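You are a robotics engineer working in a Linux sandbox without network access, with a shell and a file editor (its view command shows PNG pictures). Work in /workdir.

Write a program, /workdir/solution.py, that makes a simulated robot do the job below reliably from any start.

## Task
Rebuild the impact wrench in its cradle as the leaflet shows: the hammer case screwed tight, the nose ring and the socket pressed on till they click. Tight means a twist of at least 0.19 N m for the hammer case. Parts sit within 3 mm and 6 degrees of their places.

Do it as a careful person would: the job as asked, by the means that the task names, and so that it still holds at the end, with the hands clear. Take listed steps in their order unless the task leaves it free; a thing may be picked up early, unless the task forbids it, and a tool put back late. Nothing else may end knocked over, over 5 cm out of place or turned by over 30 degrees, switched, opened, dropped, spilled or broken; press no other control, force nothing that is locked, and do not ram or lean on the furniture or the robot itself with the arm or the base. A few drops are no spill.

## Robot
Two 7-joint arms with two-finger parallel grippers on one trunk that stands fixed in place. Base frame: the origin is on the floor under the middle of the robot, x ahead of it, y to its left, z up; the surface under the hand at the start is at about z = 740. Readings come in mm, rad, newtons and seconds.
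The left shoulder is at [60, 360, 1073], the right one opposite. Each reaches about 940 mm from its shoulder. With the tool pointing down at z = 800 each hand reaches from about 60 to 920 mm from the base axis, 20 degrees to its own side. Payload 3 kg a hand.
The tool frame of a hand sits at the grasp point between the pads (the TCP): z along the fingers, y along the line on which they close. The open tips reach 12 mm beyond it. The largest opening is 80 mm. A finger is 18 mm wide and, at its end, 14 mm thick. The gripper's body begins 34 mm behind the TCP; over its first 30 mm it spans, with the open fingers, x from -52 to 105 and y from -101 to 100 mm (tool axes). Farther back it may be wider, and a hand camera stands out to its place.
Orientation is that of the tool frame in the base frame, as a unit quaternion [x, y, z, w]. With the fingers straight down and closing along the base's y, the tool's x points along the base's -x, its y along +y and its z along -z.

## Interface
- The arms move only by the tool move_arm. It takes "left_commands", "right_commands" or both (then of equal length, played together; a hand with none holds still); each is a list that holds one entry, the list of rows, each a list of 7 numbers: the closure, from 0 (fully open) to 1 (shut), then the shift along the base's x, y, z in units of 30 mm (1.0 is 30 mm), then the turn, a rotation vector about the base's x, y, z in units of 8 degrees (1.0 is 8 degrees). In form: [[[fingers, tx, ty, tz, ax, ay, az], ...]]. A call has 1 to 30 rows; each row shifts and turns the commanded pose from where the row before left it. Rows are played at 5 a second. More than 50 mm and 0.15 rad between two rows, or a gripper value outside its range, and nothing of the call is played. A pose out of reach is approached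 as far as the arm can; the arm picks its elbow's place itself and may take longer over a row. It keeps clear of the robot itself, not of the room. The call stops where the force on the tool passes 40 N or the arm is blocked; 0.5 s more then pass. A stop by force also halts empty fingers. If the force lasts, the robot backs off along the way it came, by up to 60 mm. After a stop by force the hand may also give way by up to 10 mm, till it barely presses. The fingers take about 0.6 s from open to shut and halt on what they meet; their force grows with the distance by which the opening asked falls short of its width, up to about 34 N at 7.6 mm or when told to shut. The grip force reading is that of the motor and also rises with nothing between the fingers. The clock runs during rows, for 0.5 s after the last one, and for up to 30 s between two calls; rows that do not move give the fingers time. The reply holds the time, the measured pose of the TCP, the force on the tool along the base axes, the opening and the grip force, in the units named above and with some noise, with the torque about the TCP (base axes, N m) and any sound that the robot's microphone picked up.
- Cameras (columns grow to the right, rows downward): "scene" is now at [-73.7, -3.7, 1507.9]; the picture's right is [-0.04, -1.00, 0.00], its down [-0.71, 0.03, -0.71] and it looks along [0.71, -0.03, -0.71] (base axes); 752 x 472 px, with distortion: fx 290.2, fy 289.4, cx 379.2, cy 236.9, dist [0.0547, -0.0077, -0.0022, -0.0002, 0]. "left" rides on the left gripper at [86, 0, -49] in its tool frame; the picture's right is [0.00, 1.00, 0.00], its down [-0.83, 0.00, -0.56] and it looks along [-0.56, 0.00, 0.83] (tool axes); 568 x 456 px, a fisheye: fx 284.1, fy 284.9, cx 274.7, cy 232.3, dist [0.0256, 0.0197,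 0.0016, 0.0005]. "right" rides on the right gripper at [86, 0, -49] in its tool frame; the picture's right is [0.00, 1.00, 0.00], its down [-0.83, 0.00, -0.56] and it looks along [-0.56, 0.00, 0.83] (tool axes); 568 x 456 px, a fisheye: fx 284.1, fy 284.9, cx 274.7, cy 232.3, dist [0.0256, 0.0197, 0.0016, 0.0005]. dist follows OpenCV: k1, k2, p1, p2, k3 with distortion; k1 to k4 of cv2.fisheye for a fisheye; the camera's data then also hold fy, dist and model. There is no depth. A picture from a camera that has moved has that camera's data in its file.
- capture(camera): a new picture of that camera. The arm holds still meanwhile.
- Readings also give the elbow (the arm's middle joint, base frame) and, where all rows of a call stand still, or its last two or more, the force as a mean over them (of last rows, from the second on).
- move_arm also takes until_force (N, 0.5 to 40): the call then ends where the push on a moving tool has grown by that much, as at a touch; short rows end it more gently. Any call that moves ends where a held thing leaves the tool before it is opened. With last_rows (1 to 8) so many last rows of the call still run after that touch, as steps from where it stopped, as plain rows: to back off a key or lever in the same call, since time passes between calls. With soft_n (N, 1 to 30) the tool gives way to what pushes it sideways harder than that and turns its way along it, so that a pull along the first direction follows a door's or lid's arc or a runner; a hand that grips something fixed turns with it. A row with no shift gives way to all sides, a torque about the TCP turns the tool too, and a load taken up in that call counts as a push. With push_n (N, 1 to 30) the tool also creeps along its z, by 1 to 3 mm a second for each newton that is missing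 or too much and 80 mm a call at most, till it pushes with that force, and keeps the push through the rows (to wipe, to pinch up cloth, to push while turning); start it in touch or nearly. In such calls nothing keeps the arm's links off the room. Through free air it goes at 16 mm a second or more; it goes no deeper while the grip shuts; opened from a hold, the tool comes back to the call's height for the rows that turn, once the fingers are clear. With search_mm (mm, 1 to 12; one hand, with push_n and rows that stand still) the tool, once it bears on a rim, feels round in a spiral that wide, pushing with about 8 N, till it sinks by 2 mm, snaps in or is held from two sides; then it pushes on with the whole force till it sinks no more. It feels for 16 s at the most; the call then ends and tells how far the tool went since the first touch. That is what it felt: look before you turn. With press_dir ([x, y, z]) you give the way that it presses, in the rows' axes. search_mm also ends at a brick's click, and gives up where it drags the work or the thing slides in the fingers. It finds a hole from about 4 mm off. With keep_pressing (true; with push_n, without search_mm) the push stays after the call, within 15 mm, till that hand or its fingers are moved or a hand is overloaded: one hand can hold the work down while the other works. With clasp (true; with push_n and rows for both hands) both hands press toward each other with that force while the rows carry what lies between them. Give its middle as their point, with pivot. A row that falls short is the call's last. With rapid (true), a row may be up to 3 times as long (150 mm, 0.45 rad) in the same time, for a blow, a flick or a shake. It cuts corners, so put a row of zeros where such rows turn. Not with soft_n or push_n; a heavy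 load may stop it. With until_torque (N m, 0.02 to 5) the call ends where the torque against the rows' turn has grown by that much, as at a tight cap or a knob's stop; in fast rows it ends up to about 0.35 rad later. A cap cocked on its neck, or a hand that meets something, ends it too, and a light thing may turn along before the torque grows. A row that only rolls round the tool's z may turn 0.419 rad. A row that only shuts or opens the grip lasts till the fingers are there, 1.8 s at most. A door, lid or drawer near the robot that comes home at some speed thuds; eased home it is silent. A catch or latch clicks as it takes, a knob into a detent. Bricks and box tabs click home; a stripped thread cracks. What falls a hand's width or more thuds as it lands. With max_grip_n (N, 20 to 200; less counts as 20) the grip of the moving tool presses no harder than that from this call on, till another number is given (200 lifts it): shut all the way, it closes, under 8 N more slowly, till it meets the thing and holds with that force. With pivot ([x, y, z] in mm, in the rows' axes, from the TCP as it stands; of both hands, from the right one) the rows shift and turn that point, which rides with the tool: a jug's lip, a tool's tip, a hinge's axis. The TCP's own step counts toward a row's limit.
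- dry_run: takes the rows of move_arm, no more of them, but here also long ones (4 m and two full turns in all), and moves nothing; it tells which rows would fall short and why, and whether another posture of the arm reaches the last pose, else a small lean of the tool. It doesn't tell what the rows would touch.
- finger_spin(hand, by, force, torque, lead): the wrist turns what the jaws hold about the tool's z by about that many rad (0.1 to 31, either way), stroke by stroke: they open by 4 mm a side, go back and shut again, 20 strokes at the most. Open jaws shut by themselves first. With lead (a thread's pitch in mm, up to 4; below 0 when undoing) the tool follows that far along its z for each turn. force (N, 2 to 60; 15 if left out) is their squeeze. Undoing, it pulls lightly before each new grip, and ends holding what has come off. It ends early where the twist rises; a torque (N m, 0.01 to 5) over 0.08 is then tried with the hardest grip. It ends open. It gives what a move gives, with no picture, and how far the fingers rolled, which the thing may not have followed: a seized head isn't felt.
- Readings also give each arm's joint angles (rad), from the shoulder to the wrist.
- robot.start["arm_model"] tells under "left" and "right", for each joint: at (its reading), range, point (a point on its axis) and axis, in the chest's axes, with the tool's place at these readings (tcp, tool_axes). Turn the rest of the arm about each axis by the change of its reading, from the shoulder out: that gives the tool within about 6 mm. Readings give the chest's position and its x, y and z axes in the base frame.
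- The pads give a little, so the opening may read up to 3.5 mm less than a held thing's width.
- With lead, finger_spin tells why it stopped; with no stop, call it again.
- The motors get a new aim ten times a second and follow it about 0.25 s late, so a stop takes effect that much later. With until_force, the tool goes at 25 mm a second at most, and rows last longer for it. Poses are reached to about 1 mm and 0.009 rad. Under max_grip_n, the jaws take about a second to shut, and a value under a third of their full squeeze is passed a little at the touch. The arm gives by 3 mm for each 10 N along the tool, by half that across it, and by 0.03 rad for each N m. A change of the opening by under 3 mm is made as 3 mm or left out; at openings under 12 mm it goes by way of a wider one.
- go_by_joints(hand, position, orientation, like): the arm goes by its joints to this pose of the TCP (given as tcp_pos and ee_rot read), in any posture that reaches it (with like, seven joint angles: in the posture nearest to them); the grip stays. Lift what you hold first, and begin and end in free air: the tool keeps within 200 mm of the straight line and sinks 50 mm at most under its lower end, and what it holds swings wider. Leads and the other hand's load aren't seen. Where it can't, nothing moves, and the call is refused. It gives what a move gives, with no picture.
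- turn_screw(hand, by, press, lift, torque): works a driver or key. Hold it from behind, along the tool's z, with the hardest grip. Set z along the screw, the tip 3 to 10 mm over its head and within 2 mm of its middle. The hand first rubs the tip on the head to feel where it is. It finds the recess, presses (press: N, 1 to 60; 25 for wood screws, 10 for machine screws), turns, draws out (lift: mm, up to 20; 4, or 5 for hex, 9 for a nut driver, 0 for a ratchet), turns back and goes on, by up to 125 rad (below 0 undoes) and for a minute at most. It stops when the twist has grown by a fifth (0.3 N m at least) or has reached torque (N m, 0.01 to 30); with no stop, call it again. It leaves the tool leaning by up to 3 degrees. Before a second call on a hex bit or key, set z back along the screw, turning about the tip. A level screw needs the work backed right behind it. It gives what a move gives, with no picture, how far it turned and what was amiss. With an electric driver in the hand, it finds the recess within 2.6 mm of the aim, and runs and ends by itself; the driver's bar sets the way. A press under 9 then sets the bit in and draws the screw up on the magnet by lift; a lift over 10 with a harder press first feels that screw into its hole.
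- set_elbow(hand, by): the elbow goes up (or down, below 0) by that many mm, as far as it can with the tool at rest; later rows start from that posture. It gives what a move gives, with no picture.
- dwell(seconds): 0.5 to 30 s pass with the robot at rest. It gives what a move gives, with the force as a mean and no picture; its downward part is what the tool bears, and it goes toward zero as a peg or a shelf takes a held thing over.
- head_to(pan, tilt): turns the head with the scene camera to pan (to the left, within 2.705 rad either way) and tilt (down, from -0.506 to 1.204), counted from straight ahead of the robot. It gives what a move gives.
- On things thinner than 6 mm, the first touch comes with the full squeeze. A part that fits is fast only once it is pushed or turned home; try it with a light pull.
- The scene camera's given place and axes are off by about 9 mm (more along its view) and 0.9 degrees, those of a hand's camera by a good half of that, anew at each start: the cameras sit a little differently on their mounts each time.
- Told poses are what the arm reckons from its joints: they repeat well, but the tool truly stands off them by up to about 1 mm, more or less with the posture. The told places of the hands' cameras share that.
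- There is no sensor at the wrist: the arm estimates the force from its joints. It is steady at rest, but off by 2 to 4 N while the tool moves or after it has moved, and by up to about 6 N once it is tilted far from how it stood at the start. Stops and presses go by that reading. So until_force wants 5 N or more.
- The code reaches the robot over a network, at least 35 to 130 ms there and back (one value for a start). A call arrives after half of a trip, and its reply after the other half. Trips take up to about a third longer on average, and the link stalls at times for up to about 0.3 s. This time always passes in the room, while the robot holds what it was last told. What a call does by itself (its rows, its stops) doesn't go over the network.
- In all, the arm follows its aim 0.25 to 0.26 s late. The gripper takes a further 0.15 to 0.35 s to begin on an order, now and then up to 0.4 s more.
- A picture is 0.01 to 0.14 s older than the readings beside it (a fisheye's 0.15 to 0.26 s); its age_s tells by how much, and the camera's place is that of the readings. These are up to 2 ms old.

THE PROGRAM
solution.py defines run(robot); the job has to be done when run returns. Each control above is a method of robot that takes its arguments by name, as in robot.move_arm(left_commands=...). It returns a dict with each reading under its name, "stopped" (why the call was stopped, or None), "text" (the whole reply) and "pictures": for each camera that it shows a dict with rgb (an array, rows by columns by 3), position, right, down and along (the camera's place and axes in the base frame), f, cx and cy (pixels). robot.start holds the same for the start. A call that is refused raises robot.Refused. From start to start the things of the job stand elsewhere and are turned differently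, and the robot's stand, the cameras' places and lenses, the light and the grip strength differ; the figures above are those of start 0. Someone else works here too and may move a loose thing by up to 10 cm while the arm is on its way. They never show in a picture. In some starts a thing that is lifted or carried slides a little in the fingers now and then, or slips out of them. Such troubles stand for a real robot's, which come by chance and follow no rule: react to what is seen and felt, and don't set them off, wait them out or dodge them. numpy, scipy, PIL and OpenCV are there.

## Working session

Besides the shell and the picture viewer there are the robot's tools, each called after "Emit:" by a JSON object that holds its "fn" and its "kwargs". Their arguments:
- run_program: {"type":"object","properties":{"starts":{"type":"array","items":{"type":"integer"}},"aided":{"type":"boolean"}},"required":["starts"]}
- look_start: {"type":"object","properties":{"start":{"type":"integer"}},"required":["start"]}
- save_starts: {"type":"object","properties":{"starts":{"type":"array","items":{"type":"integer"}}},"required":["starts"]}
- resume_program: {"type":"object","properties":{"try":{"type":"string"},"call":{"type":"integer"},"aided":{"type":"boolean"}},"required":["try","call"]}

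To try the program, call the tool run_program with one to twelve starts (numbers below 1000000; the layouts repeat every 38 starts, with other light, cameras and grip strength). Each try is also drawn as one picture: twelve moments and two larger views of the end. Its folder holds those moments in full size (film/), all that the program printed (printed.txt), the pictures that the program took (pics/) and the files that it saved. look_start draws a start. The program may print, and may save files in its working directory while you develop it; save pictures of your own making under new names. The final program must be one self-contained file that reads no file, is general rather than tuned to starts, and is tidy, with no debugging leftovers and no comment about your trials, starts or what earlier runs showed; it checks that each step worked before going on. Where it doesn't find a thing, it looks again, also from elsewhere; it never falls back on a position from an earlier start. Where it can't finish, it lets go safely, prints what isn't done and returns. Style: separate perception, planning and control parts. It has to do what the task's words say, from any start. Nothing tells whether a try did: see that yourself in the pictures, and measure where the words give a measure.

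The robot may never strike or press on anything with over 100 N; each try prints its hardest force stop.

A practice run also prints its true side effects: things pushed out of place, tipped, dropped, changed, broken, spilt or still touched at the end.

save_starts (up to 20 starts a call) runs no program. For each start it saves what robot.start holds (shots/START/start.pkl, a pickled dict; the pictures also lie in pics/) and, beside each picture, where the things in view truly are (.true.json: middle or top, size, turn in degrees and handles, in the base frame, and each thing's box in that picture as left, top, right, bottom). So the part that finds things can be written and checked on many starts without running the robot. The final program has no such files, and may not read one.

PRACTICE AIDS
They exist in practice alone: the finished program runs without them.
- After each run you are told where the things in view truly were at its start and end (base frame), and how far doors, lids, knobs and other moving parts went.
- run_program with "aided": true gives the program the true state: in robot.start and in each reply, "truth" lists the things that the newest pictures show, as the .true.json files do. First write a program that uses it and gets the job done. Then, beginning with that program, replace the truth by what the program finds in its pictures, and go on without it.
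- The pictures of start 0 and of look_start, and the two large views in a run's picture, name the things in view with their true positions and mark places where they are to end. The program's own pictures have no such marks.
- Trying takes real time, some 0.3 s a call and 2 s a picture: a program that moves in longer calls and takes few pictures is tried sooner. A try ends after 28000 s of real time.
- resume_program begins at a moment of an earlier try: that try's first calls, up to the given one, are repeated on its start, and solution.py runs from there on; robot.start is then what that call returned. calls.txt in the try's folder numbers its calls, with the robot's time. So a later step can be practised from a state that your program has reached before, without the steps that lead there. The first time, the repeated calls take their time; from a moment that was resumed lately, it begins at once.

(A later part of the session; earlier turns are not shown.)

```bash
cd /workdir && wc -l src/*.py && cat src/50_space.py
```

```text
    13 src/00_head.py
   218 src/10_geometry.py
   160 src/20_models.py
   158 src/30_view.py
   137 src/35_calib.py
   159 src/40_search.py
   184 src/45_scene.py
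   138 src/48_close.py
   109 src/49_bench.py
   195 src/50_space.py
   243 src/55_plan.py
   170 src/60_control.py
    86 src/70_survey.py
   398 src/75_job.py
  2368 total
# ======================================================================
# Planning: free room and the arms' postures
# ======================================================================

SIDES = {"left": 1, "right": -1}


def tool_axes(yaw=0.0, lean=0.0):
    """The tool pointing down, then leaning its tip away from the camera's side, then turned."""
    return turn(UP, yaw) @ turn((0, 1, 0), -lean) @ np.diag([-1.0, 1.0, -1.0])


def camera_at(point, yaw=0.0, lean=0.0):
    """The tool's pose that puts its camera at a point."""
    R = tool_axes(yaw, lean)
    return Pose(R, point - R @ NOMINAL_MOUNT.p)


def lean_of(tool):
    return angle_between(tool.axis, -UP)


class Relief:
    """What is in an arm's way: the heights of all things on a grid of 1 mm, the wall, and poses that have failed."""

    CORNER, SIZE = np.array([200, -900]), np.array([1000, 1800])

    def __init__(self, solids, wall_y, base=None, barred=()):
        self.wall_y, self.barred = wall_y, barred
        self.top = np.full(self.SIZE, TABLE, np.float32) if base is None else base.top.copy()
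        for shape, pose in solids:
            points = pose(shape.fine_skin)
            np.maximum.at(self.top, self._cells(points), points[:, 2].astype(np.float32))
        self._widened = {}

    def _cells(self, points):
        return tuple(np.clip(np.rint(points[:, :2] - self.CORNER).astype(int), 0, self.SIZE - 1).T)

    def heights(self, points, margin):
        """The top of whatever is within margin (sideways) of each point."""
        if margin not in self._widened:
            self._widened[margin] = cv2.dilate(self.top, disc(margin))
        return self._widened[margin][self._cells(points)]

    def gap(self, points, margin):
        """How far the points may sink before one is within margin of something."""
        return float(np.min(points[:, 2] - self.heights(points, margin)))

    def hand_gap(self, tool, opening, margin=2):
        """How far the hand may sink; the body keeps more distance than the fingers."""
        return min(self.gap(tool(fingers(opening).skin), margin), self.gap(tool(PALM.coarse_skin), margin + 5) - 3)

    def bars(self, tool):
        """Whether a pose is like one that has failed, at or a little before that one."""
        return any(np.trace(tool.R.T @ other.R) > 2.88 and np.linalg.norm((tool.p - other.p)[:2])
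                   < 15 + 50 * np.linalg.norm(tool.axis[:2]) for other in self.barred)

    def raised(self, tool, clearance=14):
        """The pose, lifted until the open hand is well clear."""
        return tool.shifted(max(0.0, clearance - self.hand_gap(tool, 80, 14)) * UP)


class Linkage:
    """An arm's joints, after the robot's own model of them. A posture is a row of seven angles."""

    # The underside of a ball that is as thick as the links.
    BELLY = 55 * np.array([-UP] + [share * level(a) - drop * UP for share, drop in ((0.8, 0.6), (1, 0))
                                   for a in range(0, 360, 45)])

    def __init__(self, side, model, chest):
        self.side, self.outward = side, np.array([0.0, SIDES[side], 0.0])
        self.rest, self.limits, self.axes = (np.array(model[key]) for key in ("at", "range", "axis"))
        self.points = np.add(model["point"], chest)
        self.rest_tool = Pose(np.array(model["tool_axes"]).T, np.add(model["tcp"], chest))
        self.shoulder = self.points[0]

    def wrist_turn(self, tool):
        """The tool's yaw, counted on from the middle of the wrist's range, and how far it is from there."""
        middle = heading(tool.p - 150 * tool.axis - self.shoulder) - 45 * SIDES[self.side]
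        yaw = heading(-(swing(tool.axis, -UP) @ tool.R)[:, 0])
        return middle + wrap(yaw - middle), abs(wrap(yaw - middle))

    def may_reach(self, tool):
        """A quick guess whether the arm is long enough and the wrist turns far enough."""
        wrist = tool.p - 207 * tool.axis - self.shoulder
        along = wrist @ tool.axis
        stretch = np.hypot(along, np.linalg.norm(wrist - along * tool.axis) - 88)
        return 260 < stretch < 710 and self.wrist_turn(tool)[1] < 160

    def frames(self, postures):
        """For each posture: the tool's axes and place, and a point and the direction of each joint's axis."""
        R, shift, points, axes = np.tile(np.eye(3), (len(postures), 1, 1)), 0, [], []
        for point, axis, angles in zip(self.points, self.axes, (postures - self.rest).T):
            points.append(R @ point + shift)
            axes.append(R @ axis)
            R = R @ Rotation.from_rotvec(np.outer(angles, axis)).as_matrix()
            shift = points[-1] - R @ point
        return R @ self.rest_tool.R, R @ self.rest_tool.p + shift, np.array(points), np.array(axes)

    def solve(self, postures, tool, rounds=4, roll=1.0):
        """The postures, brought to a pose by the least turning, as the arm does it; and which of them got there."""
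        ease = np.r_[np.ones(6), roll]
        for _ in range(rounds):
            R, p, points, axes = self.frames(postures)
            miss = np.c_[(tool.p - p) / 300, Rotation.from_matrix(tool.R @ R.transpose(0, 2, 1)).as_rotvec()]
            rates = np.dstack([np.cross(axes, p - points) / 300, axes]).transpose(1, 0, 2) * ease[:, None]
            step = (rates @ np.linalg.solve(rates.transpose(0, 2, 1) @ rates + 1e-3 * np.eye(6), miss[..., None]))[..., 0]
            postures = postures + ease * step / np.maximum(1, np.linalg.norm(step, axis=1) / 0.5)[:, None]
        return postures, np.linalg.norm(miss, axis=1) < 0.01

    def follow(self, posture, path):
        """The postures that the arm takes by itself along a path of poses."""
        postures = [posture[None]]
        for pose in path:
            postures.append(self.solve(postures[-1], pose)[0])
        return np.vstack(postures[1:])

    def strain(self, postures, relief):
        """How awkward each posture is; infinite at a joint's end, or with a link too near a thing or the wall."""
        R, p, points, axes = self.frames(postures)
        elbow, wrist, bulge = points[3], points[4], -SIDES[self.side] * axes[5]
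        forearm = ((0, 0), (0, 75), (95, 0), (95, 75), (190, 35), (290, 0))
        middles = np.array([p - 207 * R[..., 2], elbow + 55 * axes[3], elbow - 55 * axes[3]]
                           + [wrist - way * axes[4] + aside * bulge for way, aside in forearm])
        links = (middles[:, :, None] + self.BELLY).transpose(1, 0, 2, 3).reshape(len(p), -1, 3)
        gap = (links[..., 2] - relief.heights(links.reshape(-1, 3), 16).reshape(len(p), -1)).min(1)
        least_y = np.minimum(links[..., 1].min(1), p[:, 1] + (R[:, 1] @ PALM.coarse_skin.T).min(1))
        room = np.minimum(postures - self.limits[:, 0], self.limits[:, 1] - postures)
        usable = (gap > 12) & (least_y > relief.wall_y + 15) & (room.min(1) > 0.12) & (postures[:, 3] > 0.72)
        cost = 4 * np.maximum(0.45 - room, 0).sum(1) + 2.5 * axes[3][:, 2] ** 2 + (postures[:, 4] / 3) ** 2
        return np.where(usable & (elbow[:, 2] > self.shoulder[2]), cost, np.inf)

    def best_posture(self, tool, relief, near=None):
        """The least awkward posture for a pose, rather one close to near, and its strain."""
        azimuth = np.radians(heading(tool.p - 150 * tool.axis - self.shoulder)) * self.axes[0, 2]
        wrists = ((0, 0.9), (0, -0.2), (1.2, 0.8), (-1.2, 0.8), (2.2, 0.5), (-2.2, 0.5))
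        seeds = np.array([(azimuth - 0.55 * swivel, 0.7, swivel, 1.7, *wrist, -0.8)
                          for swivel, wrist in product((0, 0.6, -0.6, 1.2, -1.2), wrists)])
        postures, met = self.solve(seeds, tool, 12, roll=10)
        middle = self.limits.mean(1)
        postures = middle + np.radians(wrap(np.degrees(postures - middle)))
        strain = np.where(met, self.strain(postures, relief), np.inf)
        best = np.argmin(strain + (0 if near is None else 0.1 * np.linalg.norm(postures - near, axis=1)))
        return postures[best], strain[best]


@dataclass
class Route:
    """Poses to go through in straight lines; with a posture, the second one is reached by the joints instead."""
    path: list
    posture: np.ndarray = None


def straight_path(arm, start, goal, relief, riders, clearance):
    """Poses that lead from start to goal with the points that ride on the tool passing over everything."""
    yaws = [arm.wrist_turn(tool)[0] for tool in (start, goal)]
    count = 1 + int(max(np.linalg.norm((goal.p - start.p)[:2]) / 24, abs(yaws[1] - yaws[0]) / 7.5,
                        angle_between(start.axis, goal.axis) / 6))
    poses = []
    for share in np.linspace(0, 1, count + 1):
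        lean = swing(-UP, unit(start.axis + share * (goal.axis - start.axis)))
        poses.append(Pose(lean @ tool_axes(yaws[0] + share * (yaws[1] - yaws[0])), start.p + share * (goal.p - start.p)))
    heights = np.array([pose.p[2] + max(0.0, clearance - relief.gap(pose(riders), 16)) for pose in poses])
    heights = np.minimum(np.maximum.accumulate(heights), np.maximum.accumulate(heights[::-1])[::-1])
    return [Pose(pose.R, (*pose.p[:2], z)) for pose, z in zip(poses, heights)] + [goal]


def joint_route(arm, ends, postures, relief, riders, clearance):
    """The lowest route that rises, swings from one posture to the other by the joints and sinks; or None."""
    for rises in sorted(product((0, 25, 55, 90, 130, 180), repeat=2), key=sum):
        tops = [end.shifted(rise * UP) for end, rise in zip(ends, rises)]
        first, last = (arm.follow(posture, [top] * 2)[-1] for posture, top in zip(postures, tops))
        between = np.linspace(first, last, 3 + int(np.abs(last - first).max() / 0.07))
        R, p, _, _ = arm.frames(between)
        points = (riders @ R.transpose(0, 2, 1) + p[:, None]).reshape(-1, 3)
        if relief.gap(points, 16) > clearance + 6 and stays_usable(arm.strain(between, relief)):
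            return Route(tops + [ends[1]], last)
    return None


def stays_usable(strains):
    """Whether a row of postures, which may begin with unusable ones, soon is usable and stays so."""
    usable = np.isfinite(strains)
    return usable[min(usable.argmax(), len(usable) // 3):].all()


def plan_route(arm, posture, start, goal, final, relief, riders, clearance):
    """A route to goal that leaves the arm in a good posture for going on to final; None if there is none."""
    best, least = arm.best_posture(final, relief, posture)
    path = straight_path(arm, start, goal, relief, riders, clearance)
    strains = arm.strain(arm.follow(posture, path + [final]), relief)
    straight = Route(path) if stays_usable(strains) else None
    if straight and strains[-1] < least + 0.6 or np.isinf(least):
        return straight
    return joint_route(arm, (start, goal), (posture, best), relief, riders, clearance) or straight
```

```bash
cd /workdir && cat src/55_plan.py
```

```text
# ======================================================================
# Planning: grasps and places
# ======================================================================

HOVER = 50.0

# The angles between the tool and a part's axis at which the part may be taken.
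SLANTS = [0] + [sign * angle for angle in (10, 20, 30, 38, 45, 52, 60) for sign in (1, -1)]
WIDE_SLANTS = [0] + [sign * angle for angle in (20, 45, 60, 75, 90, 105, 120, 135) for sign in (1, -1)]


@dataclass
class Option:
    """A pose of the tool and what speaks against it."""
    tool: Pose
    cost: float


def easiest(arm, options, relief, to_beat=np.inf):
    """The cheapest option once the arm's strain is added to its cost, or None."""
    best = None
    for option in sorted(options, key=lambda option: option.cost)[:16]:
        if option.cost < to_beat:
            option.cost += arm.best_posture(option.tool, relief)[1]
        if option.cost < to_beat:
            best, to_beat = option, option.cost
    return best


@dataclass
class Grasp(Option):
    """Where the tool goes to take a thing, and with what opening."""
    thing: Thing
    opening: float

    @property
    def load(self):
        """The thing in the tool's frame."""
        return Thing(self.thing.part, self.tool.inv() @ self.thing.pose)


def pad_contact(part, tool, half_width=9):
    """The length of the part's waist that lies between the pads, with the tool in the part's frame."""
    _, low, high = part.waist
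    points = tool.local(np.arange(low + 0.25, high, 0.5)[:, None] * UP)
    return 0.5 * np.sum((np.abs(points[:, 0]) < half_width) & (points[:, 2] > -7) & (points[:, 2] < FINGERTIP - 1))


def fouls(part, tool):
    """Whether the hand would touch the part anywhere but at its waist."""
    width = part.waist[0]
    return (part.shape.distance(tool(fingers(width + 2).skin)).min() < 0.3
            or PALM.distance(tool.local(part.shape.skin)).min() < 1.5)


def make_grasp(arm, thing, tool, spare, relief):
    """The grasp at a pose, drawn back as far as the surroundings ask; None if it would not hold."""
    part, pose = thing.part, thing.pose
    width, low, high = part.waist
    opening = min(width + spare, 80)
    back = max(0.0, 0.4 - min(relief.hand_gap(tool, w) for w in (opening, width))) / -tool.axis[2]
    tool = tool.shifted(-back * tool.axis)
    contact = pad_contact(part, pose.inv() @ tool)
    if contact < min(5, 0.4 * (high - low)) or fouls(part, pose.inv() @ tool):
        return None
    if min(relief.hand_gap(tool.shifted(-way * tool.axis), opening) for way in (0, 8, 20, 40)) < 0.1:
        return None
    cramped = relief.hand_gap(tool, opening, 6) < -1
    slant, camera_low = angle_between(tool.axis, -pose.axis), tool.R[:, 0] @ pose.axis < 0
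    cost = (slant / 15 + camera_low * slant / (2 * width) + lean_of(tool) / 30 + arm.wrist_turn(tool)[1] / 150
            + back / 4 + 8 / contact + 1.5 * cramped + (13 - spare) / 5 + 8 * tool.R[2, 1] ** 2 + 6 * relief.bars(tool))
    return Grasp(tool, cost, thing, opening)


def grasps(arm, thing, relief, anyhow=False):
    """The grasps that suit building a thing in, or (anyhow) all that lift it; the cheapest first."""
    part, found = thing.part, []
    holds = part.holds + tuple(np.arange(part.waist[1] + 7, part.waist[2] - 9, 12)) * anyhow
    for way in [thing] + [thing.upturned] * part.two_way:
        level_roll = heading(way.pose.R.T @ np.cross(UP, way.pose.axis)) - 90
        for roll, slant, hold in product(np.arange(0, 360, 15), WIDE_SLANTS if anyhow else SLANTS, holds):
            tool = way.pose @ Pose(tool_axes(level_roll + roll, slant), hold * UP)
            if lean_of(tool) < 60.5 and arm.may_reach(tool):
                found += [make_grasp(arm, way, tool, spare, relief) for spare in (13, 8)]
    return sorted(filter(None, found), key=lambda grasp: grasp.cost)


@dataclass
class Setting(Option):
    """How a held part is set down: its home, and how far above it the fingers let go."""
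    home: Pose
    fall: float


def best_setting(arm, load, homes, relief, most_fall, to_beat=np.inf):
    """The cheapest way to bring a load, given in the tool's frame, to one of its homes; or None."""
    found, width = [], load.part.waist[0]
    for home in homes:
        tool = home @ load.pose.inv()
        if lean_of(tool) > 66 or not arm.may_reach(tool):
            continue
        fall = max(0.0, 0.6 - min(relief.hand_gap(tool, opening, 1) for opening in (width + 6, width)))
        if fall <= most_fall:
            cramped = relief.hand_gap(tool.shifted(fall * UP), width + 6, 4) < 0
            backward = max(0.0, tool.axis @ arm.outward) + max(0.0, -tool.axis[0])
            slantwise = abs(wrap(heading(tool.R[:, 1]) - 90 + 50 * SIDES[arm.side], 180))
            cost = fall / 4 + cramped + 5 * backward + slantwise / 60 + arm.wrist_turn(tool)[1] / 100
            found.append(Setting(tool, cost + 6 * relief.bars(tool), home, fall))
    return easiest(arm, found, relief, to_beat)


@dataclass
class Plan:
    """How a thing is taken and set down."""
    grasp: Grasp
    setting: Setting
    cost: float


def best_plan(arm, options, homes, relief, most_fall):
    """The cheapest way to take a thing by one of these grasps to one of the homes, or None."""
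    best, to_beat = None, np.inf
    for grasp in options[:300]:
        if grasp.cost > to_beat - 0.3:
            break
        setting = best_setting(arm, grasp.load, homes, relief, most_fall, to_beat - grasp.cost)
        cost = grasp.cost + setting.cost + arm.best_posture(grasp.tool, relief)[1] if setting else np.inf
        if cost < to_beat:
            best, to_beat = Plan(grasp, setting, cost), cost
    return best


def relocation(arm, thing, places, homes, relief):
    """A plan to one of the places (lists of poses), if possible to one from which it can be built in."""
    options, fallback = grasps(arm, thing, relief, anyhow=True), None
    for poses in places if options else ():
        plan = best_plan(arm, options, poses, relief, 3)
        if plan and best_plan(arm, grasps(arm, Thing(thing.part, plan.setting.home), relief), homes, relief,
                              thing.part.fall):
            return plan
        fallback = fallback or plan
    return fallback


@dataclass
class Shove(Grasp):
    """The open fingers astride a thing, and the shift by which they push it."""
    shift: np.ndarray


def best_shove(arm, thing, relief, way=24):
    """The best way to push a thing toward free room, or None."""
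    points, options = thing.pose(thing.part.shape.skin), []
    for yaw, hold in product(range(0, 360, 15), (0.25, 0.5, 0.75)):
        tool = Pose(tool_axes(yaw), thing.pose(hold * thing.part.shape.height * UP))
        between = points[np.abs(tool.local(points)[:, 0]) < 12]
        opening = 2 * np.abs(tool.local(between)[:, 1]).max() + 7
        for shift in (way * tool.R[:, 1], -way * tool.R[:, 1]):
            gap = min(relief.hand_gap(tool.shifted(share * shift), round(opening)) for share in (0, 0.5, 1))
            start = tool.shifted(max(0.8 - gap, points[:, 2].max() - tool.p[2] - 30) * UP)
            bite = between[:, 2].max() - start.p[2] + FINGERTIP
            if opening < 80 and bite > 3 and arm.may_reach(start) and relief.gap(points + shift, 2) > -2.5:
                crowded = np.mean(relief.heights(points + shift, 25) > points[:, 2].min() + 3)
                cost = 3 * crowded + 4 / bite + abs(hold - 0.5) + arm.wrist_turn(start)[1] / 300 + relief.bars(start)
                options.append(Shove(start, cost, thing, opening, shift))
    return easiest(arm, options, relief)


def rests(arm, thing, spot, standing):
    """Poses in which a part can wait on a level spot: standing, or lying with its top toward the arm."""
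    shape, pose = thing.part.shape, thing.pose
    if standing:
        turns = [turn(UP, yaw) @ swing(pose.axis, UP) @ pose.R for yaw in range(0, 360, 20)]
    else:
        flat = turn(UP, -heading(pose.axis)) @ swing(pose.axis, level(heading(pose.axis))) @ pose.R
        turns = [turn(UP, heading(arm.shoulder - spot) + off) @ flat for off in (0, -25, 25, -50, 50)]
    return [Pose(R, spot - R @ shape.middle - ((shape.skin - shape.middle) @ R[2]).min() * UP) for R in turns]


def viewpoints(arm, thing, relief, screens):
    """Two tool poses that show a thing from close by and from different sides."""
    middle, options = thing.middle, []
    points = thing.pose(thing.part.shape.coarse_skin)
    across = np.cross(UP, arm.shoulder - middle)
    for yaw, lean in product(range(0, 360, 30), (0, 15, 30)):
        tool = Pose(tool_axes(yaw), middle + (50 + 1.1 * thing.part.shape.radius) * UP)
        tool = relief.raised(tool.turned(turn(across, lean), middle))
        eye = tool(NOMINAL_MOUNT.p)
        hidden = np.any([shape.hides(pose.local(points), pose.local(eye)) for shape, pose in screens], 0).mean()
        strain = arm.best_posture(tool, relief)[1] if arm.may_reach(tool) else np.inf
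        if np.isfinite(strain):
            cost = 3 * hidden + lean / 30 + strain + arm.wrist_turn(tool)[1] / 150 + np.linalg.norm(eye - middle) / 100
            options.append((tool, eye - middle, cost + 6 * relief.bars(tool)))
    pairs = [(a[2] + b[2] + abs(angle_between(a[1], b[1]) - 55) / 12, a[0], b[0]) for a, b in combinations(options, 2)]
    return min(pairs, key=lambda pair: pair[0])[1:] if pairs else ()


def station(arm, housing, relief, bearing=0.0):
    """Where an idle hand waits and watches the work; with a bearing, from nearer the robot."""
    tool = camera_at(housing.p + (-10, 0, 66) + 265 * arm.outward, -90 * SIDES[arm.side], 35)
    return relief.raised(tool.turned(turn(UP, bearing * SIDES[arm.side]), housing.p))


def showing(arm, held, housing, relief):
    """Poses for a holding hand and for the other one, whose camera then sees the underside of the load."""
    spot = housing.p + (-60, 0, 185)
    tools = [Pose(turn(np.cross(UP, arm.outward), tilt) @ turn(UP, yaw), spot) @ held.inv()
             for tilt, yaw in product((25, 45, 65), range(0, 360, 15))]
    options = [Option(tool, 2 * max(tool.axis @ arm.outward, 0) + lean_of(tool) / 30 + arm.wrist_turn(tool)[1] / 150
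                      + 6 * relief.bars(tool)) for tool in tools]
    holder = easiest(arm, options, relief) or options[0]
    return holder.tool, camera_at(spot - 150 * arm.outward - 30 * UP, 90 * SIDES[arm.side], 55)


def from_above(arm, point, relief, opening):
    """The handiest pose that points straight down at a point."""
    tools = [Pose(tool_axes(yaw), point) for yaw in range(0, 360, 15)]
    return min(tools, key=lambda tool: arm.wrist_turn(tool)[1] - 20 * min(relief.hand_gap(tool, opening), 0))


def watching_bearing(arm, plan):
    """The bearing from which this idle arm sees the part past the fingers that hold it."""
    load, home = plan.grasp.load, plan.setting.home
    eye = plan.setting.tool.local(home.p + 265 * arm.outward + 40 * UP)
    hidden = fingers(load.part.waist[0]).hides(load.pose(load.part.shape.skin), eye, 0.5)
    return 50.0 if hidden.mean() > 0.75 else 0.0


def free_spots(arm, chart, bare, relief, radius, count=3):
    """Level places, bare for some way around, where the arm works with ease."""
    heights = relief.heights(chart.points.reshape(-1, 3), 2).reshape(bare.shape)
    kernel = disc(radius / 2 + 3)
    flat = cv2.dilate(heights, kernel) - cv2.erode(heights, kernel) < 1
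    low = np.pad(bare & (heights < TABLE + BOARD_THICKNESS + 1), 1).astype(np.uint8)
    room = 2 * cv2.distanceTransform(low, cv2.DIST_L2, 5)[1:-1, 1:-1]
    reach = np.linalg.norm((chart.points - arm.shoulder)[..., :2], axis=-1)
    merit = np.where(flat & (room > radius), np.minimum(room - radius, 45) - np.abs(reach - 600) / 4, -np.inf)
    spots = []
    while len(spots) < count and np.isfinite(merit.max()):
        cell = np.unravel_index(merit.argmax(), merit.shape)
        spots.append(np.r_[chart.points[cell][:2], heights[cell]])
        merit[np.linalg.norm(chart.points - chart.points[cell], axis=-1) < 70] = -np.inf
    return spots
```

```bash
cd /workdir && cat src/60_control.py src/70_survey.py
```

```text
# ======================================================================
# Control
# ======================================================================

class Mishap(Exception):
    """Something did not go as planned, but the step may be tried anew."""


class Refusal(Mishap):
    """The robot refused a call."""


class GiveUp(Exception):
    """The job cannot be finished."""


class Arm(Linkage):
    """One arm with its gripper and camera. Poses are in the bench's frame, offset from the arm's own."""

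    def __init__(self, robot, side, readings):
        super().__init__(side, readings["arm_model"][side], readings["chest position"])
        self.robot, self.readings = robot, readings
        self.mount, self.table_tone = NOMINAL_MOUNT, np.zeros(3)
        self.offset, self.bias = np.zeros(3), np.zeros(3)
        self.asked_opening, self.load, self.drift, self.heard_click = 80.0, None, np.zeros(3), False
        self.aim = self.pose

    def read(self, name):
        return self.readings[f"{self.side}_{name}"]

    @property
    def pose(self):
        turned = Rotation.from_quat(self.read("ee_rot")).as_matrix()
        return Pose(turned, self.read("tcp_pos") + self.bias + self.offset)

    @property
    def posture(self):
        return np.array(self.read("joint angles"))

    @property
    def opening(self):
        return float(self.read("gripper_width"))

    @property
    def hand(self):
        """The gripper as solids."""
        return [(fingers(round(self.opening)), self.pose), (PALM, self.pose)]

    def shift_frame(self, by, views):
        self.offset, self.aim = self.offset + by, self.aim.shifted(by)
        for view in views:
            view.shift(by)

    def call(self, control, **arguments):
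        try:
            return getattr(self.robot, control)(**arguments)
        except self.robot.Refused as refusal:
            raise Refusal(f"the robot refused a call ({refusal})") from refusal

    def rows(self, path, pace=45.0, still=0):
        """The rows that lead from the present aim through these poses, pace mm a row at most."""
        rows, start, closure = [], self.aim, 1 - self.asked_opening / 80
        for goal in path:
            shift, spin = goal.p - start.p, Rotation.from_matrix(goal.R @ start.R.T).as_rotvec()
            n = int(np.ceil(max(np.linalg.norm(shift) / pace, np.linalg.norm(spin) / min(0.14, pace / 100), 1e-6)))
            rows += [[closure, *(shift / 30 / n), *(spin / np.radians(8) / n)]] * n
            start = goal
        return [[float(x) for x in row] for row in rows + [[closure, 0, 0, 0, 0, 0, 0]] * still]

    def note(self, reply, aim=None):
        """Takes in a reply and tells whether the tool got to the aim, which is kept close to the reading."""
        self.readings.update({key: value for key, value in reply.items() if key != "pictures"})
        self.heard_click |= any(sound in str(reply.get("heard")) for sound in ("snap", "click"))
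        self.aim = pose = self.pose
        if aim is None or reply["stopped"]:
            return False
        short, askew = aim.p - pose.p, Rotation.from_matrix(aim.R @ pose.R.T).magnitude()
        self.aim = Pose(aim.R if askew < 0.007 else pose.R, pose.p + np.clip(short, -0.6, 0.6))
        return np.linalg.norm(short) < 6 and askew < 0.04

    def move(self, *path, pace=45.0, still=0, **options):
        """Goes through the poses. True if the tool arrived without a stop."""
        rows = self.rows(path, pace, still)
        for first in range(0, len(rows), 30):
            reply = self.call("move_arm", **{f"{self.side}_commands": [rows[first:first + 30]]}, **options)
            if reply["stopped"]:
                break
        return self.note(reply, path[-1] if path else self.aim)

    def travel(self, route):
        """Follows a route and comes to rest. True if the tool arrived."""
        if route.posture is None:
            return self.move(*route.path, still=4)
        first, second, goal = route.path
        if not self.move(first, still=1):
            return False
        reply = self.call("go_by_joints", hand=self.side, position=(second.p - self.bias - self.offset).tolist(),
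                          orientation=Rotation.from_matrix(second.R).as_quat().tolist(), like=route.posture.tolist())
        return self.note(reply, second) and self.move(goal, still=4)

    def settle(self, goal, pace=6.0):
        """Goes to a pose close by as exactly as the arm can."""
        for leeway in (0.65, 0.8, np.inf):
            arrived = self.move(goal, pace=pace, still=3)
            if not arrived or np.abs(goal.p - self.pose.p)[:2].max() < leeway:
                return arrived
            self.aim = Pose(self.aim.R, self.pose.p)

    def sink(self, depth, force):
        """Goes slowly straight down, until the push has grown by the force."""
        self.move(self.aim.shifted(-depth * UP), pace=1.3, still=2, until_force=force)

    def back_off(self, way):
        self.move(self.aim.shifted(-way * self.aim.axis), pace=10, still=4)

    def set_opening(self, width):
        """Sets the opening that the next rows ask for."""
        self.asked_opening = float(np.clip(width, 0, 80))

    def open_to(self, width):
        self.set_opening(width)
        self.move(still=4)

    def grip(self, load):
        """Shuts the fingers on a thing, whose pose is given in the tool's frame."""
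        self.load, self.heard_click = load, False
        self.open_to(load.part.waist[0] - load.part.squeeze)
        self.check_load()

    def check_load(self):
        if self.load and not -5 < self.opening - self.load.part.waist[0] < 2:
            name, self.load = self.load.part.name, None
            self.open_to(min(self.opening + 10, 80))
            raise Mishap(f"the fingers do not hold the {name}")

    def let_go(self, way):
        self.open_to(self.load.part.waist[0] + 6)
        self.load = None
        self.back_off(way)

    def spin(self, angle, torque, pitch):
        """Screws what stands between the fingers. True if it bears the torque and hardly turns any more."""
        reply = self.call("finger_spin", hand=self.side, by=angle, force=15, torque=torque if angle > 0 else 2 * torque,
                          lead=float(np.copysign(pitch, angle)))
        self.note(reply)
        self.set_opening(self.opening)
        return "rose to the torque" in str(reply["stopped"]) and abs(reply["fingers rolled"]) < 1

    def look(self):
        """A picture; the camera's told place also refines the reading of the tool's."""
        view = View(self.call("capture", camera=self.side)["pictures"][self.side], self.opening, self.mount)
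        view.table_tone = self.table_tone
        view.shift(self.offset)
        change = view.tool.p - self.pose.p
        if np.linalg.norm(self.bias + change) < 2.5:
            self.bias, self.aim = self.bias + 0.3 * change, self.aim.shifted(0.3 * change)
        return view


def move_together(arms, goals, still=0):
    """Moves the arms at once."""
    count = max(len(arm.rows([goal])) for arm, goal in zip(arms, goals)) + still
    rows = [arm.rows([goal], still=count - len(arm.rows([goal]))) for arm, goal in zip(arms, goals)]
    for first in range(0, count, 30):
        reply = arms[0].call("move_arm", **{f"{arm.side}_commands": [own[first:first + 30]]
                                            for arm, own in zip(arms, rows)})
        if reply["stopped"]:
            break
    for arm, goal in zip(arms, goals):
        arm.note(reply, goal)
# ======================================================================
# The first look round
# ======================================================================

# Camera places for the survey of the left half: yaw, lean, x and y from the bore, and the opening.
SURVEY = [(0, 0, -175, 135, 10), (0, 0, -175, 400, 80), (-90, 0, -105, 500, 45), (-90, 0, -25, 330, 80),
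          (-90, 0, 95, 480, 10), (-70, 10, 125, 300, 45), (0, 15, 35, 400, 80), (0, 20, 75, 135, 80),
          (50, 0, 25, 150, 45), (70, 0, -115, 150, 80)]
CLOSE_SURVEY = [(0, 0, -150, 60, 80), (-60, 0, -20, 170, 80)]
ASIDES = [(0, 0, 0), (-30, 25, 0), (20, -20, -15)]


def survey_pose(side, bore, stop):
    yaw, lean, x, y, _ = stop
    return camera_at((bore[0] + x, bore[1] + y * SIDES[side], TABLE + 230), yaw * SIDES[side], lean)


def find_wrench(arms, pictures):
    """Roughly the middle of the red wrench, from the first pictures or else from other places."""
    red = red_middle([View(pictures[arm.side], 80, NOMINAL_MOUNT) for arm in arms])
    for x, y in ((480, 170), (640, 200), (480, 380)):
        if red is None:
            move_together(arms, [camera_at((x, y * SIDES[arm.side], TABLE + 330)) for arm in arms], still=5)
            red = red_middle([arm.look() for arm in arms])
    if red is None:
        raise GiveUp("the wrench is not to be found")
    return red


def take_survey(arms, bore):
    """For each side, the pictures from the survey's places."""
    views = {arm.side: [] for arm in arms}
    for stop in SURVEY:
        for arm in arms:
            arm.set_opening(stop[-1])
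        move_together(arms, [survey_pose(arm.side, bore, stop) for arm in arms], still=5)
        for arm in arms:
            views[arm.side].append(arm.look())
    return views


def adjust_arm(arm, views, red):
    """Learns the arm's camera and the table from its views. Returns the housing as this arm sees it."""
    x, y = int(red[0]), sorted(int(red[1]) + SIDES[arm.side] * dy for dy in (-50, 550))
    found = calibrate(views, (x - 250, x + 230, *y), TABLE)
    if found is None:
        raise Mishap(f"the {arm.side} camera could not be calibrated")
    arm.mount, table = found
    arm.shift_frame((TABLE - table) * UP, views)
    arm.table_tone = Chart(views, (x - 240, x + 160, *y), TABLE).table_tone()
    for view in views:
        view.table_tone = arm.table_tone
    housing = find_housing(views, red)
    if housing.score < 0.25:
        raise Mishap(f"the {arm.side} camera does not show the housing")
    return housing.pose


def map_bench(arms, views, red):
    """Finds the housing, the boards, the leaflet and the parts, in one frame for both arms."""
    seen = [adjust_arm(arm, views[arm.side], red) for arm in arms]
    housing = Pose(turn(UP, np.mean([pose.yaw for pose in seen])), np.mean([pose.p for pose in seen], 0))
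    if np.linalg.norm(seen[0].p - seen[1].p) > 6:
        raise Mishap("the two hands see the housing in different places")
    (x, y, _), charts, boards = housing.p, [], []
    for arm, pose in zip(arms, seen):
        arm.shift_frame((housing.p - pose.p) * (1, 1, 0), views[arm.side])
        span = sorted(y + SIDES[arm.side] * np.array([20, 560]))
        charts.append(Chart(views[arm.side], (x - 180, x + 335, *span), TABLE + 6))
        boards.append((BOARDS[arm.side], find_board(views[arm.side], charts[-1], BOARDS[arm.side]).pose))
    bench = Bench(housing, boards, find_leaflet(charts, housing))
    first_hammer_part = STEPS.index(SEAT)
    bench.explore("left", views["left"], STEPS[:first_hammer_part], False)
    bench.explore("right", views["right"], STEPS[first_hammer_part:], False)
    return bench


def survey(arms, pictures):
    """The bench, looked over again from a little aside if the pictures do not tell enough."""
    red = find_wrench(arms, pictures)
    for aside in ASIDES:
        try:
            return map_bench(arms, take_survey(arms, red - RED_FROM_BORE * level(0) + aside), red)
        except Mishap as mishap:
            print(f"Looking again: {mishap}.")
    raise GiveUp("the bench could not be made out")
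```

```bash
cd /workdir && cat src/75_job.py
```

```text
# ======================================================================
# The job
# ======================================================================

CASE_PITCH, CASE_RISE, CASE_TORQUE = 1.5, 5.0, 0.3
PRESS_OPENINGS = {NOSE_RING: 37, SOCKET: 6}
NUDGES = [(0, 0, 0), (0, 0, 0), (0.9, 0, 0), (-0.9, 0, 0), (0, 0.9, 0), (0, -0.9, 0)]


class Job:
    """Takes the parts one after the other and builds them in."""

    def __init__(self, robot):
        readings = {key: value for key, value in robot.start.items() if key != "pictures"}
        self.arms = {side: Arm(robot, side, readings) for side in SIDES}
        self.robot, self.bench = robot, None
        self.worker, self.searches, self.work_in_doubt = self.arms["left"], 0, False

    @property
    def watcher(self):
        return self.other(self.worker)

    def other(self, arm):
        return next(other for other in self.arms.values() if other is not arm)

    # ---- getting about

    def relief(self, arm, more=()):
        return self.bench.relief(self.other(arm).hand + list(more))

    def go(self, arm, final, more=(), short=0.0):
        """Takes the tool over everything to a pose, or to that pose shifted by short, and brings it to rest."""
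        skins = [PALM.coarse_skin, fingers(round(arm.opening)).skin,
                 arm.load.pose(arm.load.part.shape.coarse_skin) if arm.load else fingers(round(arm.asked_opening)).skin]
        route = plan_route(arm, arm.posture, arm.aim, final.shifted(short), final, self.relief(arm, more),
                           np.vstack(skins), 18 if arm.load else 12)
        with suppress(Refusal):
            if route and arm.travel(route):
                return
        arm.check_load()
        self.bench.barred.append(final)
        raise Mishap(f"the {arm.side} hand did not get to where it was sent")

    def park(self, arm, bearing=0.0, more=()):
        goal = station(arm, self.bench.housing, self.bench.relief(more), bearing)
        if np.linalg.norm(goal.p - arm.aim.p) > 5:
            arm.set_opening(80)
            self.go(arm, goal, more)

    def work_with(self, side, more=()):
        """Gives the work to one arm and takes the other out of its way."""
        self.worker = self.arms[side]
        self.park(self.watcher, more=more)
        return self.worker

    # ---- looking

    def close_views(self, thing):
        """Two pictures of a thing from close by."""
        arm, views = self.worker, []
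        arm.set_opening(80)
        for tool in viewpoints(arm, thing, self.relief(arm, [thing.solid]), self.bench.screens(thing.middle)):
            self.go(arm, tool, [thing.solid])
            views.append(arm.look())
        return views

    def work_views(self, thing):
        """Close views of the work, lined up with it, where the thing may be on top."""
        views = self.close_views(thing)
        for view in views:
            register(view, self.bench.work, [thing.solid])
        return views

    def twin_views(self, thing):
        """A view of the work from each hand, the worker's first, and how far that one was off."""
        views = [self.worker.look(), self.watcher.look()]
        eye = views[0].eye
        for view in views:
            register(view, self.bench.work, self.worker.hand + [thing.solid])
        return views, views[0].eye - eye

    def search(self, side, aside):
        """Looks over one half of the bench anew, from places that lie aside of the survey's."""
        unseen = [(self.bench.next_part.shape, self.bench.homes(self.bench.next_part)[0].shifted(30 * UP))]
        arm, views = self.work_with(side, unseen), []
        arm.set_opening(80)
        for stop in SURVEY + CLOSE_SURVEY:
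            with suppress(Mishap):
                self.go(arm, self.relief(arm, unseen).raised(survey_pose(side, self.bench.housing.p + aside, stop)), unseen)
            views.append(arm.look())
        self.bench.review(side, views)

    def seek(self, part):
        """One more search for a part that is not known to lie anywhere, each time from elsewhere."""
        self.searches += 1
        if self.searches > 2 * len(ASIDES):
            raise GiveUp(f"the {part.name} is not to be found")
        if self.searches == 2 and self.inspect_work(0.35):
            return
        arm = self.worker if self.searches == 1 else self.watcher
        self.search(arm.side, ASIDES[(self.searches - 1) // 2])

    def inspect_work(self, least_score):
        """Tells whether a lost part lies on the work; if not, makes sure that the tallest part still stands."""
        part = self.bench.next_part
        expected = Thing(part, self.bench.homes(part)[0])
        self.work_with(self.worker.side, [expected.solid])
        views = self.work_views(Thing(part, expected.pose.shifted(10 * UP)))
        if part in self.bench.missing:
            seen = find_on_work(views, part, expected.pose, self.bench.screens(expected.middle))
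            if seen.score > least_score:
                self.bench.add(seen, expected.pose, part not in (CASE, NOSE_RING, SOCKET))
                return True
        self.bench.verify_stack(views)
        return False

    def locate(self, thing):
        """The loose thing as close views show it, or None if it is not there."""
        self.work_with(self.bench.side_of(thing.middle))
        views = self.close_views(thing)
        self.bench.loose.remove(thing)
        seen = recognise(views, thing, -7, 7, self.bench.screens(thing.middle))
        if seen.score < (0.38 if self.searches < 2 else 0.3):
            return None
        return drive_end_first(views, seen) if thing.part is SOCKET else seen

    # ---- taking and putting down

    def reach_for(self, grasp):
        """Brings the open fingers round a thing, after a last look at it. Returns the thing as seen."""
        arm, thing = self.worker, grasp.thing
        arm.set_opening(grasp.opening)
        self.go(arm, grasp.tool, [thing.solid], -HOVER * grasp.tool.axis)
        seen = refit([arm.look()], thing, self.bench.screens(thing.middle), (2, 2, 0.03), (0.1, 0.1, 0.1))
        if seen.score < 0.25 or np.linalg.norm(seen.middle - thing.middle) > 2.5:
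            raise Mishap(f"the {thing.part.name} has moved")
        tool = grasp.tool.shifted(seen.middle - thing.middle)
        arm.move(*[tool.shifted(-way * tool.axis) for way in (7, 4, 2, 1, 0)], pace=5, still=2, until_force=8)
        contact, planned = (pad_contact(seen.part, seen.pose.inv() @ pose) for pose in (arm.pose, tool))
        if np.linalg.norm(arm.pose.p - tool.p) > 5 or contact < min(0.65 * planned, 5):
            arm.back_off(HOVER)
            raise Mishap(f"the fingers met something on their way to the {thing.part.name}")
        return seen

    def pick(self, grasp):
        """Takes a thing; if that fails, it counts as loose again and the grasp is not tried twice."""
        arm, part = self.worker, grasp.thing.part
        try:
            seen = self.reach_for(grasp)
            held = arm.pose.inv() @ seen.pose
            pinch = held.inv().p[2] * UP
            arm.grip(Thing(part, held.shifted((0, -held(pinch)[1], 0))))
        except Mishap:
            self.bench.loose.append(grasp.thing)
            self.bench.barred.append(grasp.tool)
            raise
        self.searches = 0

    def put_down(self, choices):
        """Sets the load on the bench, in the first of the listed places that the hand can reach."""
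        arm, load = self.worker, self.worker.load
        for homes in choices:
            setting = best_setting(arm, load, homes, self.relief(arm), 8)
            if setting:
                self.go(arm, setting.tool, short=20 * UP)
                arm.move(setting.tool.shifted((setting.fall - 1.5) * UP), pace=1.5, still=2, until_force=5)
                self.bench.loose.append(Thing(load.part, setting.home, 0.4))
                return arm.let_go(HOVER)
        raise GiveUp(f"there is no place to put the {load.part.name} down")

    def shift_aside(self, thing):
        """Moves a thing that cannot be built in as it lies to a better place, or at least off its obstacle."""
        arm, relief = self.worker, self.relief(self.worker)
        places = self.bench.waiting_places(arm, thing, self.bench.relief([thing.solid]))
        plan = relocation(arm, thing, places, self.bench.homes(thing.part), relief)
        if plan:
            self.pick(plan.grasp)
            return self.put_down([[plan.setting.home]])
        self.bench.loose.append(thing)
        shove = best_shove(arm, thing, relief)
        if shove is None:
            raise Mishap(f"the {thing.part.name} cannot be taken as it lies")
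        self.bench.barred.append(shove.tool)
        self.reach_for(shove)
        arm.move(arm.aim.shifted(shove.shift), pace=2, still=3, until_force=10)
        thing.pose = thing.pose.shifted(0.85 * (arm.pose.p - shove.tool.p) * (1, 1, 0))
        arm.move(arm.aim.shifted(-2 * unit(shove.shift)), still=2)
        arm.back_off(HOVER)

    # ---- setting in

    def measure_load(self):
        """Finds how the load sits in the fingers, against the housing. Tells whether it has slid."""
        arm = self.worker
        arm.check_load()
        part, held = arm.load.part, arm.load.pose
        views, arm.drift = self.twin_views(Thing(part, arm.pose @ held))
        seen = fit_held(views, part, held, self.bench.work + arm.hand)
        if seen.score < 0.2:
            raise Mishap(f"the {part.name} is not seen in the fingers")
        arm.load = Thing(part, views[0].tool.inv() @ seen.pose)
        return np.linalg.norm(arm.load.pose(part.shape.skin) - held(part.shape.skin), axis=1).max() > 3.5

    def line_up(self, setting):
        """Brings the load over its place until it is seen to sit still. Returns the setting that then fits."""
        arm, part = self.worker, self.worker.load.part

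        def best_of(homes):
            return best_setting(arm, arm.load, homes, self.relief(arm), part.fall + 1.5)

        for _ in range(4):
            if setting is None:
                setting = best_of(self.bench.homes(part))
                if setting is None:
                    break
                self.go(arm, setting.tool, short=(self.bench.entry(part, setting.home) + 16) * UP)
            setting = None if self.measure_load() else best_of([setting.home])
            if setting:
                return setting
        raise Mishap(f"the {part.name} cannot be set in as it is held")

    def set_in(self):
        """Lowers the load until it is in its place and lets it go. Returns its home."""
        arm, part, setting = self.worker, self.worker.load.part, None
        for nudge in NUDGES:
            setting = self.line_up(setting)
            tool = setting.tool.shifted(-arm.drift)
            above = tool.shifted((max(self.bench.entry(part, setting.home), setting.fall) + 4) * UP + nudge)
            arm.settle(above)
            arm.sink(arm.aim.p[2] - tool.p[2] - setting.fall + 1.5, 6)
            arm.check_load()
            if arm.pose.p[2] - tool.p[2] < max(part.fall, setting.fall) + 1:
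                arm.let_go(HOVER)
                return setting.home
            arm.move(above.shifted(2 * UP), pace=4, still=4)
        raise Mishap(f"the {part.name} does not go into its place")

    def look_at_part(self, part, home):
        """A part that was let go at its home, as the hands see it; from closer by if in doubt."""
        views, _ = self.twin_views(Thing(part, home))
        seen = fit_seated(views, part, home, self.bench.work + self.worker.hand)
        if seen.score < 0.36 or not is_home(seen, home):
            seen = find_on_work(self.work_views(Thing(part, home)), part, home, self.bench.screens(home.p))
        if seen.score < 0.3:
            raise Mishap(f"the {part.name} is not seen in its place")
        return seen

    # ---- fastening

    def turn_case(self, home, angle):
        """Turns the case from above. Tells whether it has stopped at the full twist and stays so."""
        arm, opening, start = self.worker, CASE.waist[0] + 10, home.shifted(CASE_RISE * UP)
        tool = from_above(arm, start(CASE.holds[0] * UP), self.relief(arm), opening)
        arm.set_opening(opening)
        self.go(arm, tool, [(CASE.shape, start)], 35 * UP)
        arm.move(tool, pace=5, still=2, until_force=8)
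        tight = False
        for _ in range(5 if angle > 0 else 1):
            tight = tight or arm.spin(angle, CASE_TORQUE, CASE_PITCH)
        arm.open_to(opening)
        arm.back_off(HOVER)
        return tight

    def screw_on(self, home):
        """Screws the case tight; if it jams askew, turns it back and starts anew."""
        for _ in range(3):
            tight, seen = self.turn_case(home, 20), self.look_at_part(CASE, home)
            if is_home(seen, home) == tight:
                return seen, tight
            if tight:
                self.turn_case(home, -7)
        raise GiveUp("the hammer case does not screw on tight")

    def press_on(self, part, home):
        """Presses a part down with the fingertips. Tells whether it has clicked."""
        arm, opening, room = self.worker, PRESS_OPENINGS[part], part.fall + 6
        tool = from_above(arm, home((part.shape.height + FINGERTIP) * UP), self.relief(arm), opening)
        arm.set_opening(opening)
        for depth in (14, 22, 26):
            if not arm.heard_click:
                self.go(arm, tool, [(part.shape, home.shifted(part.fall * UP))], room * UP)
                arm.sink(room + depth, 33)
                arm.move(tool.shifted(HOVER * UP), pace=10, still=4)
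        return arm.heard_click

    def find_square_drive(self):
        """Measures how the anvil's square drive stands, now that the case is on."""
        anvil, ring = self.bench.latest(ANVIL.name), self.bench.latest(NOSE_RING.name)
        self.work_with(self.worker.side)
        views = self.work_views(Thing(NOSE_RING, ring.pose.shifted(10 * UP)))
        seen = fit_square(views, anvil, [thing.solid for thing in self.bench.stack[-2:]])
        if seen.score > 0.25:
            anvil.pose = seen.pose

    def find_square_hole(self):
        """Shows the held socket's underside to the other hand, to learn how its square hole is turned."""
        arm, watcher = self.worker, self.watcher
        holding, watching = showing(arm, arm.load.pose, self.bench.housing, self.relief(arm))
        aside = watching.shifted(60 * watcher.outward)
        self.go(arm, holding)
        watcher.move(aside, watching, still=4)
        views = [arm.look(), watcher.look(), watcher.look()]
        watcher.move(aside)
        self.park(watcher)
        arm.check_load()
        seen = fit_held(views[:2], SOCKET, arm.load.pose, arm.hand[:1])
        angle, clear = square_turn(views[1:], seen)
        arm.load = Thing(SOCKET, views[0].tool.inv() @ seen.pose @ Pose(turn(UP, angle)))
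        if clear < 0.15:
            raise Mishap("the socket's square hole is not seen")

    # ---- the whole

    def build_in(self, thing):
        """One attempt to bring a loose thing into its place."""
        part = thing.part
        if part is SOCKET:
            self.find_square_drive()
        thing = self.locate(thing)
        if thing is None:
            return
        arm, relief = self.worker, self.relief(self.worker)
        plan = best_plan(arm, grasps(arm, thing, relief), self.bench.homes(part), relief, part.fall)
        if plan is None:
            return self.shift_aside(thing)
        self.park(self.watcher, watching_bearing(self.watcher, plan), [thing.solid])
        self.pick(plan.grasp)
        if part is SOCKET:
            self.find_square_hole()
        home = self.set_in()
        if part is CASE:
            seen, fast = self.screw_on(home)
        else:
            fast = part not in PRESS_OPENINGS or self.press_on(part, home)
            seen = self.look_at_part(part, home)
        if not self.bench.add(seen, home, fast):
            raise Mishap(f"the {part.name} does not sit right")

    def free_hand(self):
        arm = self.worker
        if arm.load:
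            thing = Thing(arm.load.part, arm.pose @ arm.load.pose)
            self.put_down(self.bench.waiting_places(arm, thing, self.relief(arm)))

    def advance(self):
        """Does the next thing that is due: tidying after a mishap, a search or an attempt."""
        self.free_hand()
        part = self.bench.next_part
        thing = next((thing for thing in self.bench.loose if thing.part is part), None)
        if self.work_in_doubt:
            self.work_in_doubt = False
            self.inspect_work(0.42)
        elif thing:
            self.build_in(thing)
        else:
            self.seek(part)

    def finish(self):
        """Works until all parts are built in."""
        self.bench = survey(list(self.arms.values()), self.robot.start["pictures"])
        most, attempts = 0, 0
        while len(self.bench.stack) < len(STEPS):
            try:
                self.advance()
            except Mishap as mishap:
                print(f"Trying again: {mishap}.")
                self.work_in_doubt |= np.linalg.norm((self.worker.pose.p - self.bench.housing.p)[:2]) < 70
            attempts += 1
            if len(self.bench.stack) > most:
                most, attempts, self.searches = len(self.bench.stack), 0, 0
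                self.bench.barred.clear()
            elif attempts > 24:
                raise GiveUp(f"the {self.bench.next_part.name} could not be built in")

    def clear_hands(self):
        """Puts down what is held and takes both hands away from the work."""
        if self.bench is None:
            return
        with suppress(Mishap, GiveUp):
            self.free_hand()
        with suppress(Mishap):
            if self.worker.load:
                self.worker.sink(self.worker.pose.p[2] - TABLE, 5)
                self.worker.let_go(HOVER)
        for arm in (self.watcher, self.worker):
            with suppress(Mishap):
                self.park(arm)


def run(robot):
    job = Job(robot)
    try:
        job.finish()
        print("The wrench is rebuilt.")
    except GiveUp as reason:
        undone = STEPS[len(job.bench.stack):] if job.bench else STEPS
        print(f"Stopping: {reason}. Not built in: {', '.join(part.name for part in undone)}.")
    job.clear_hands()
```

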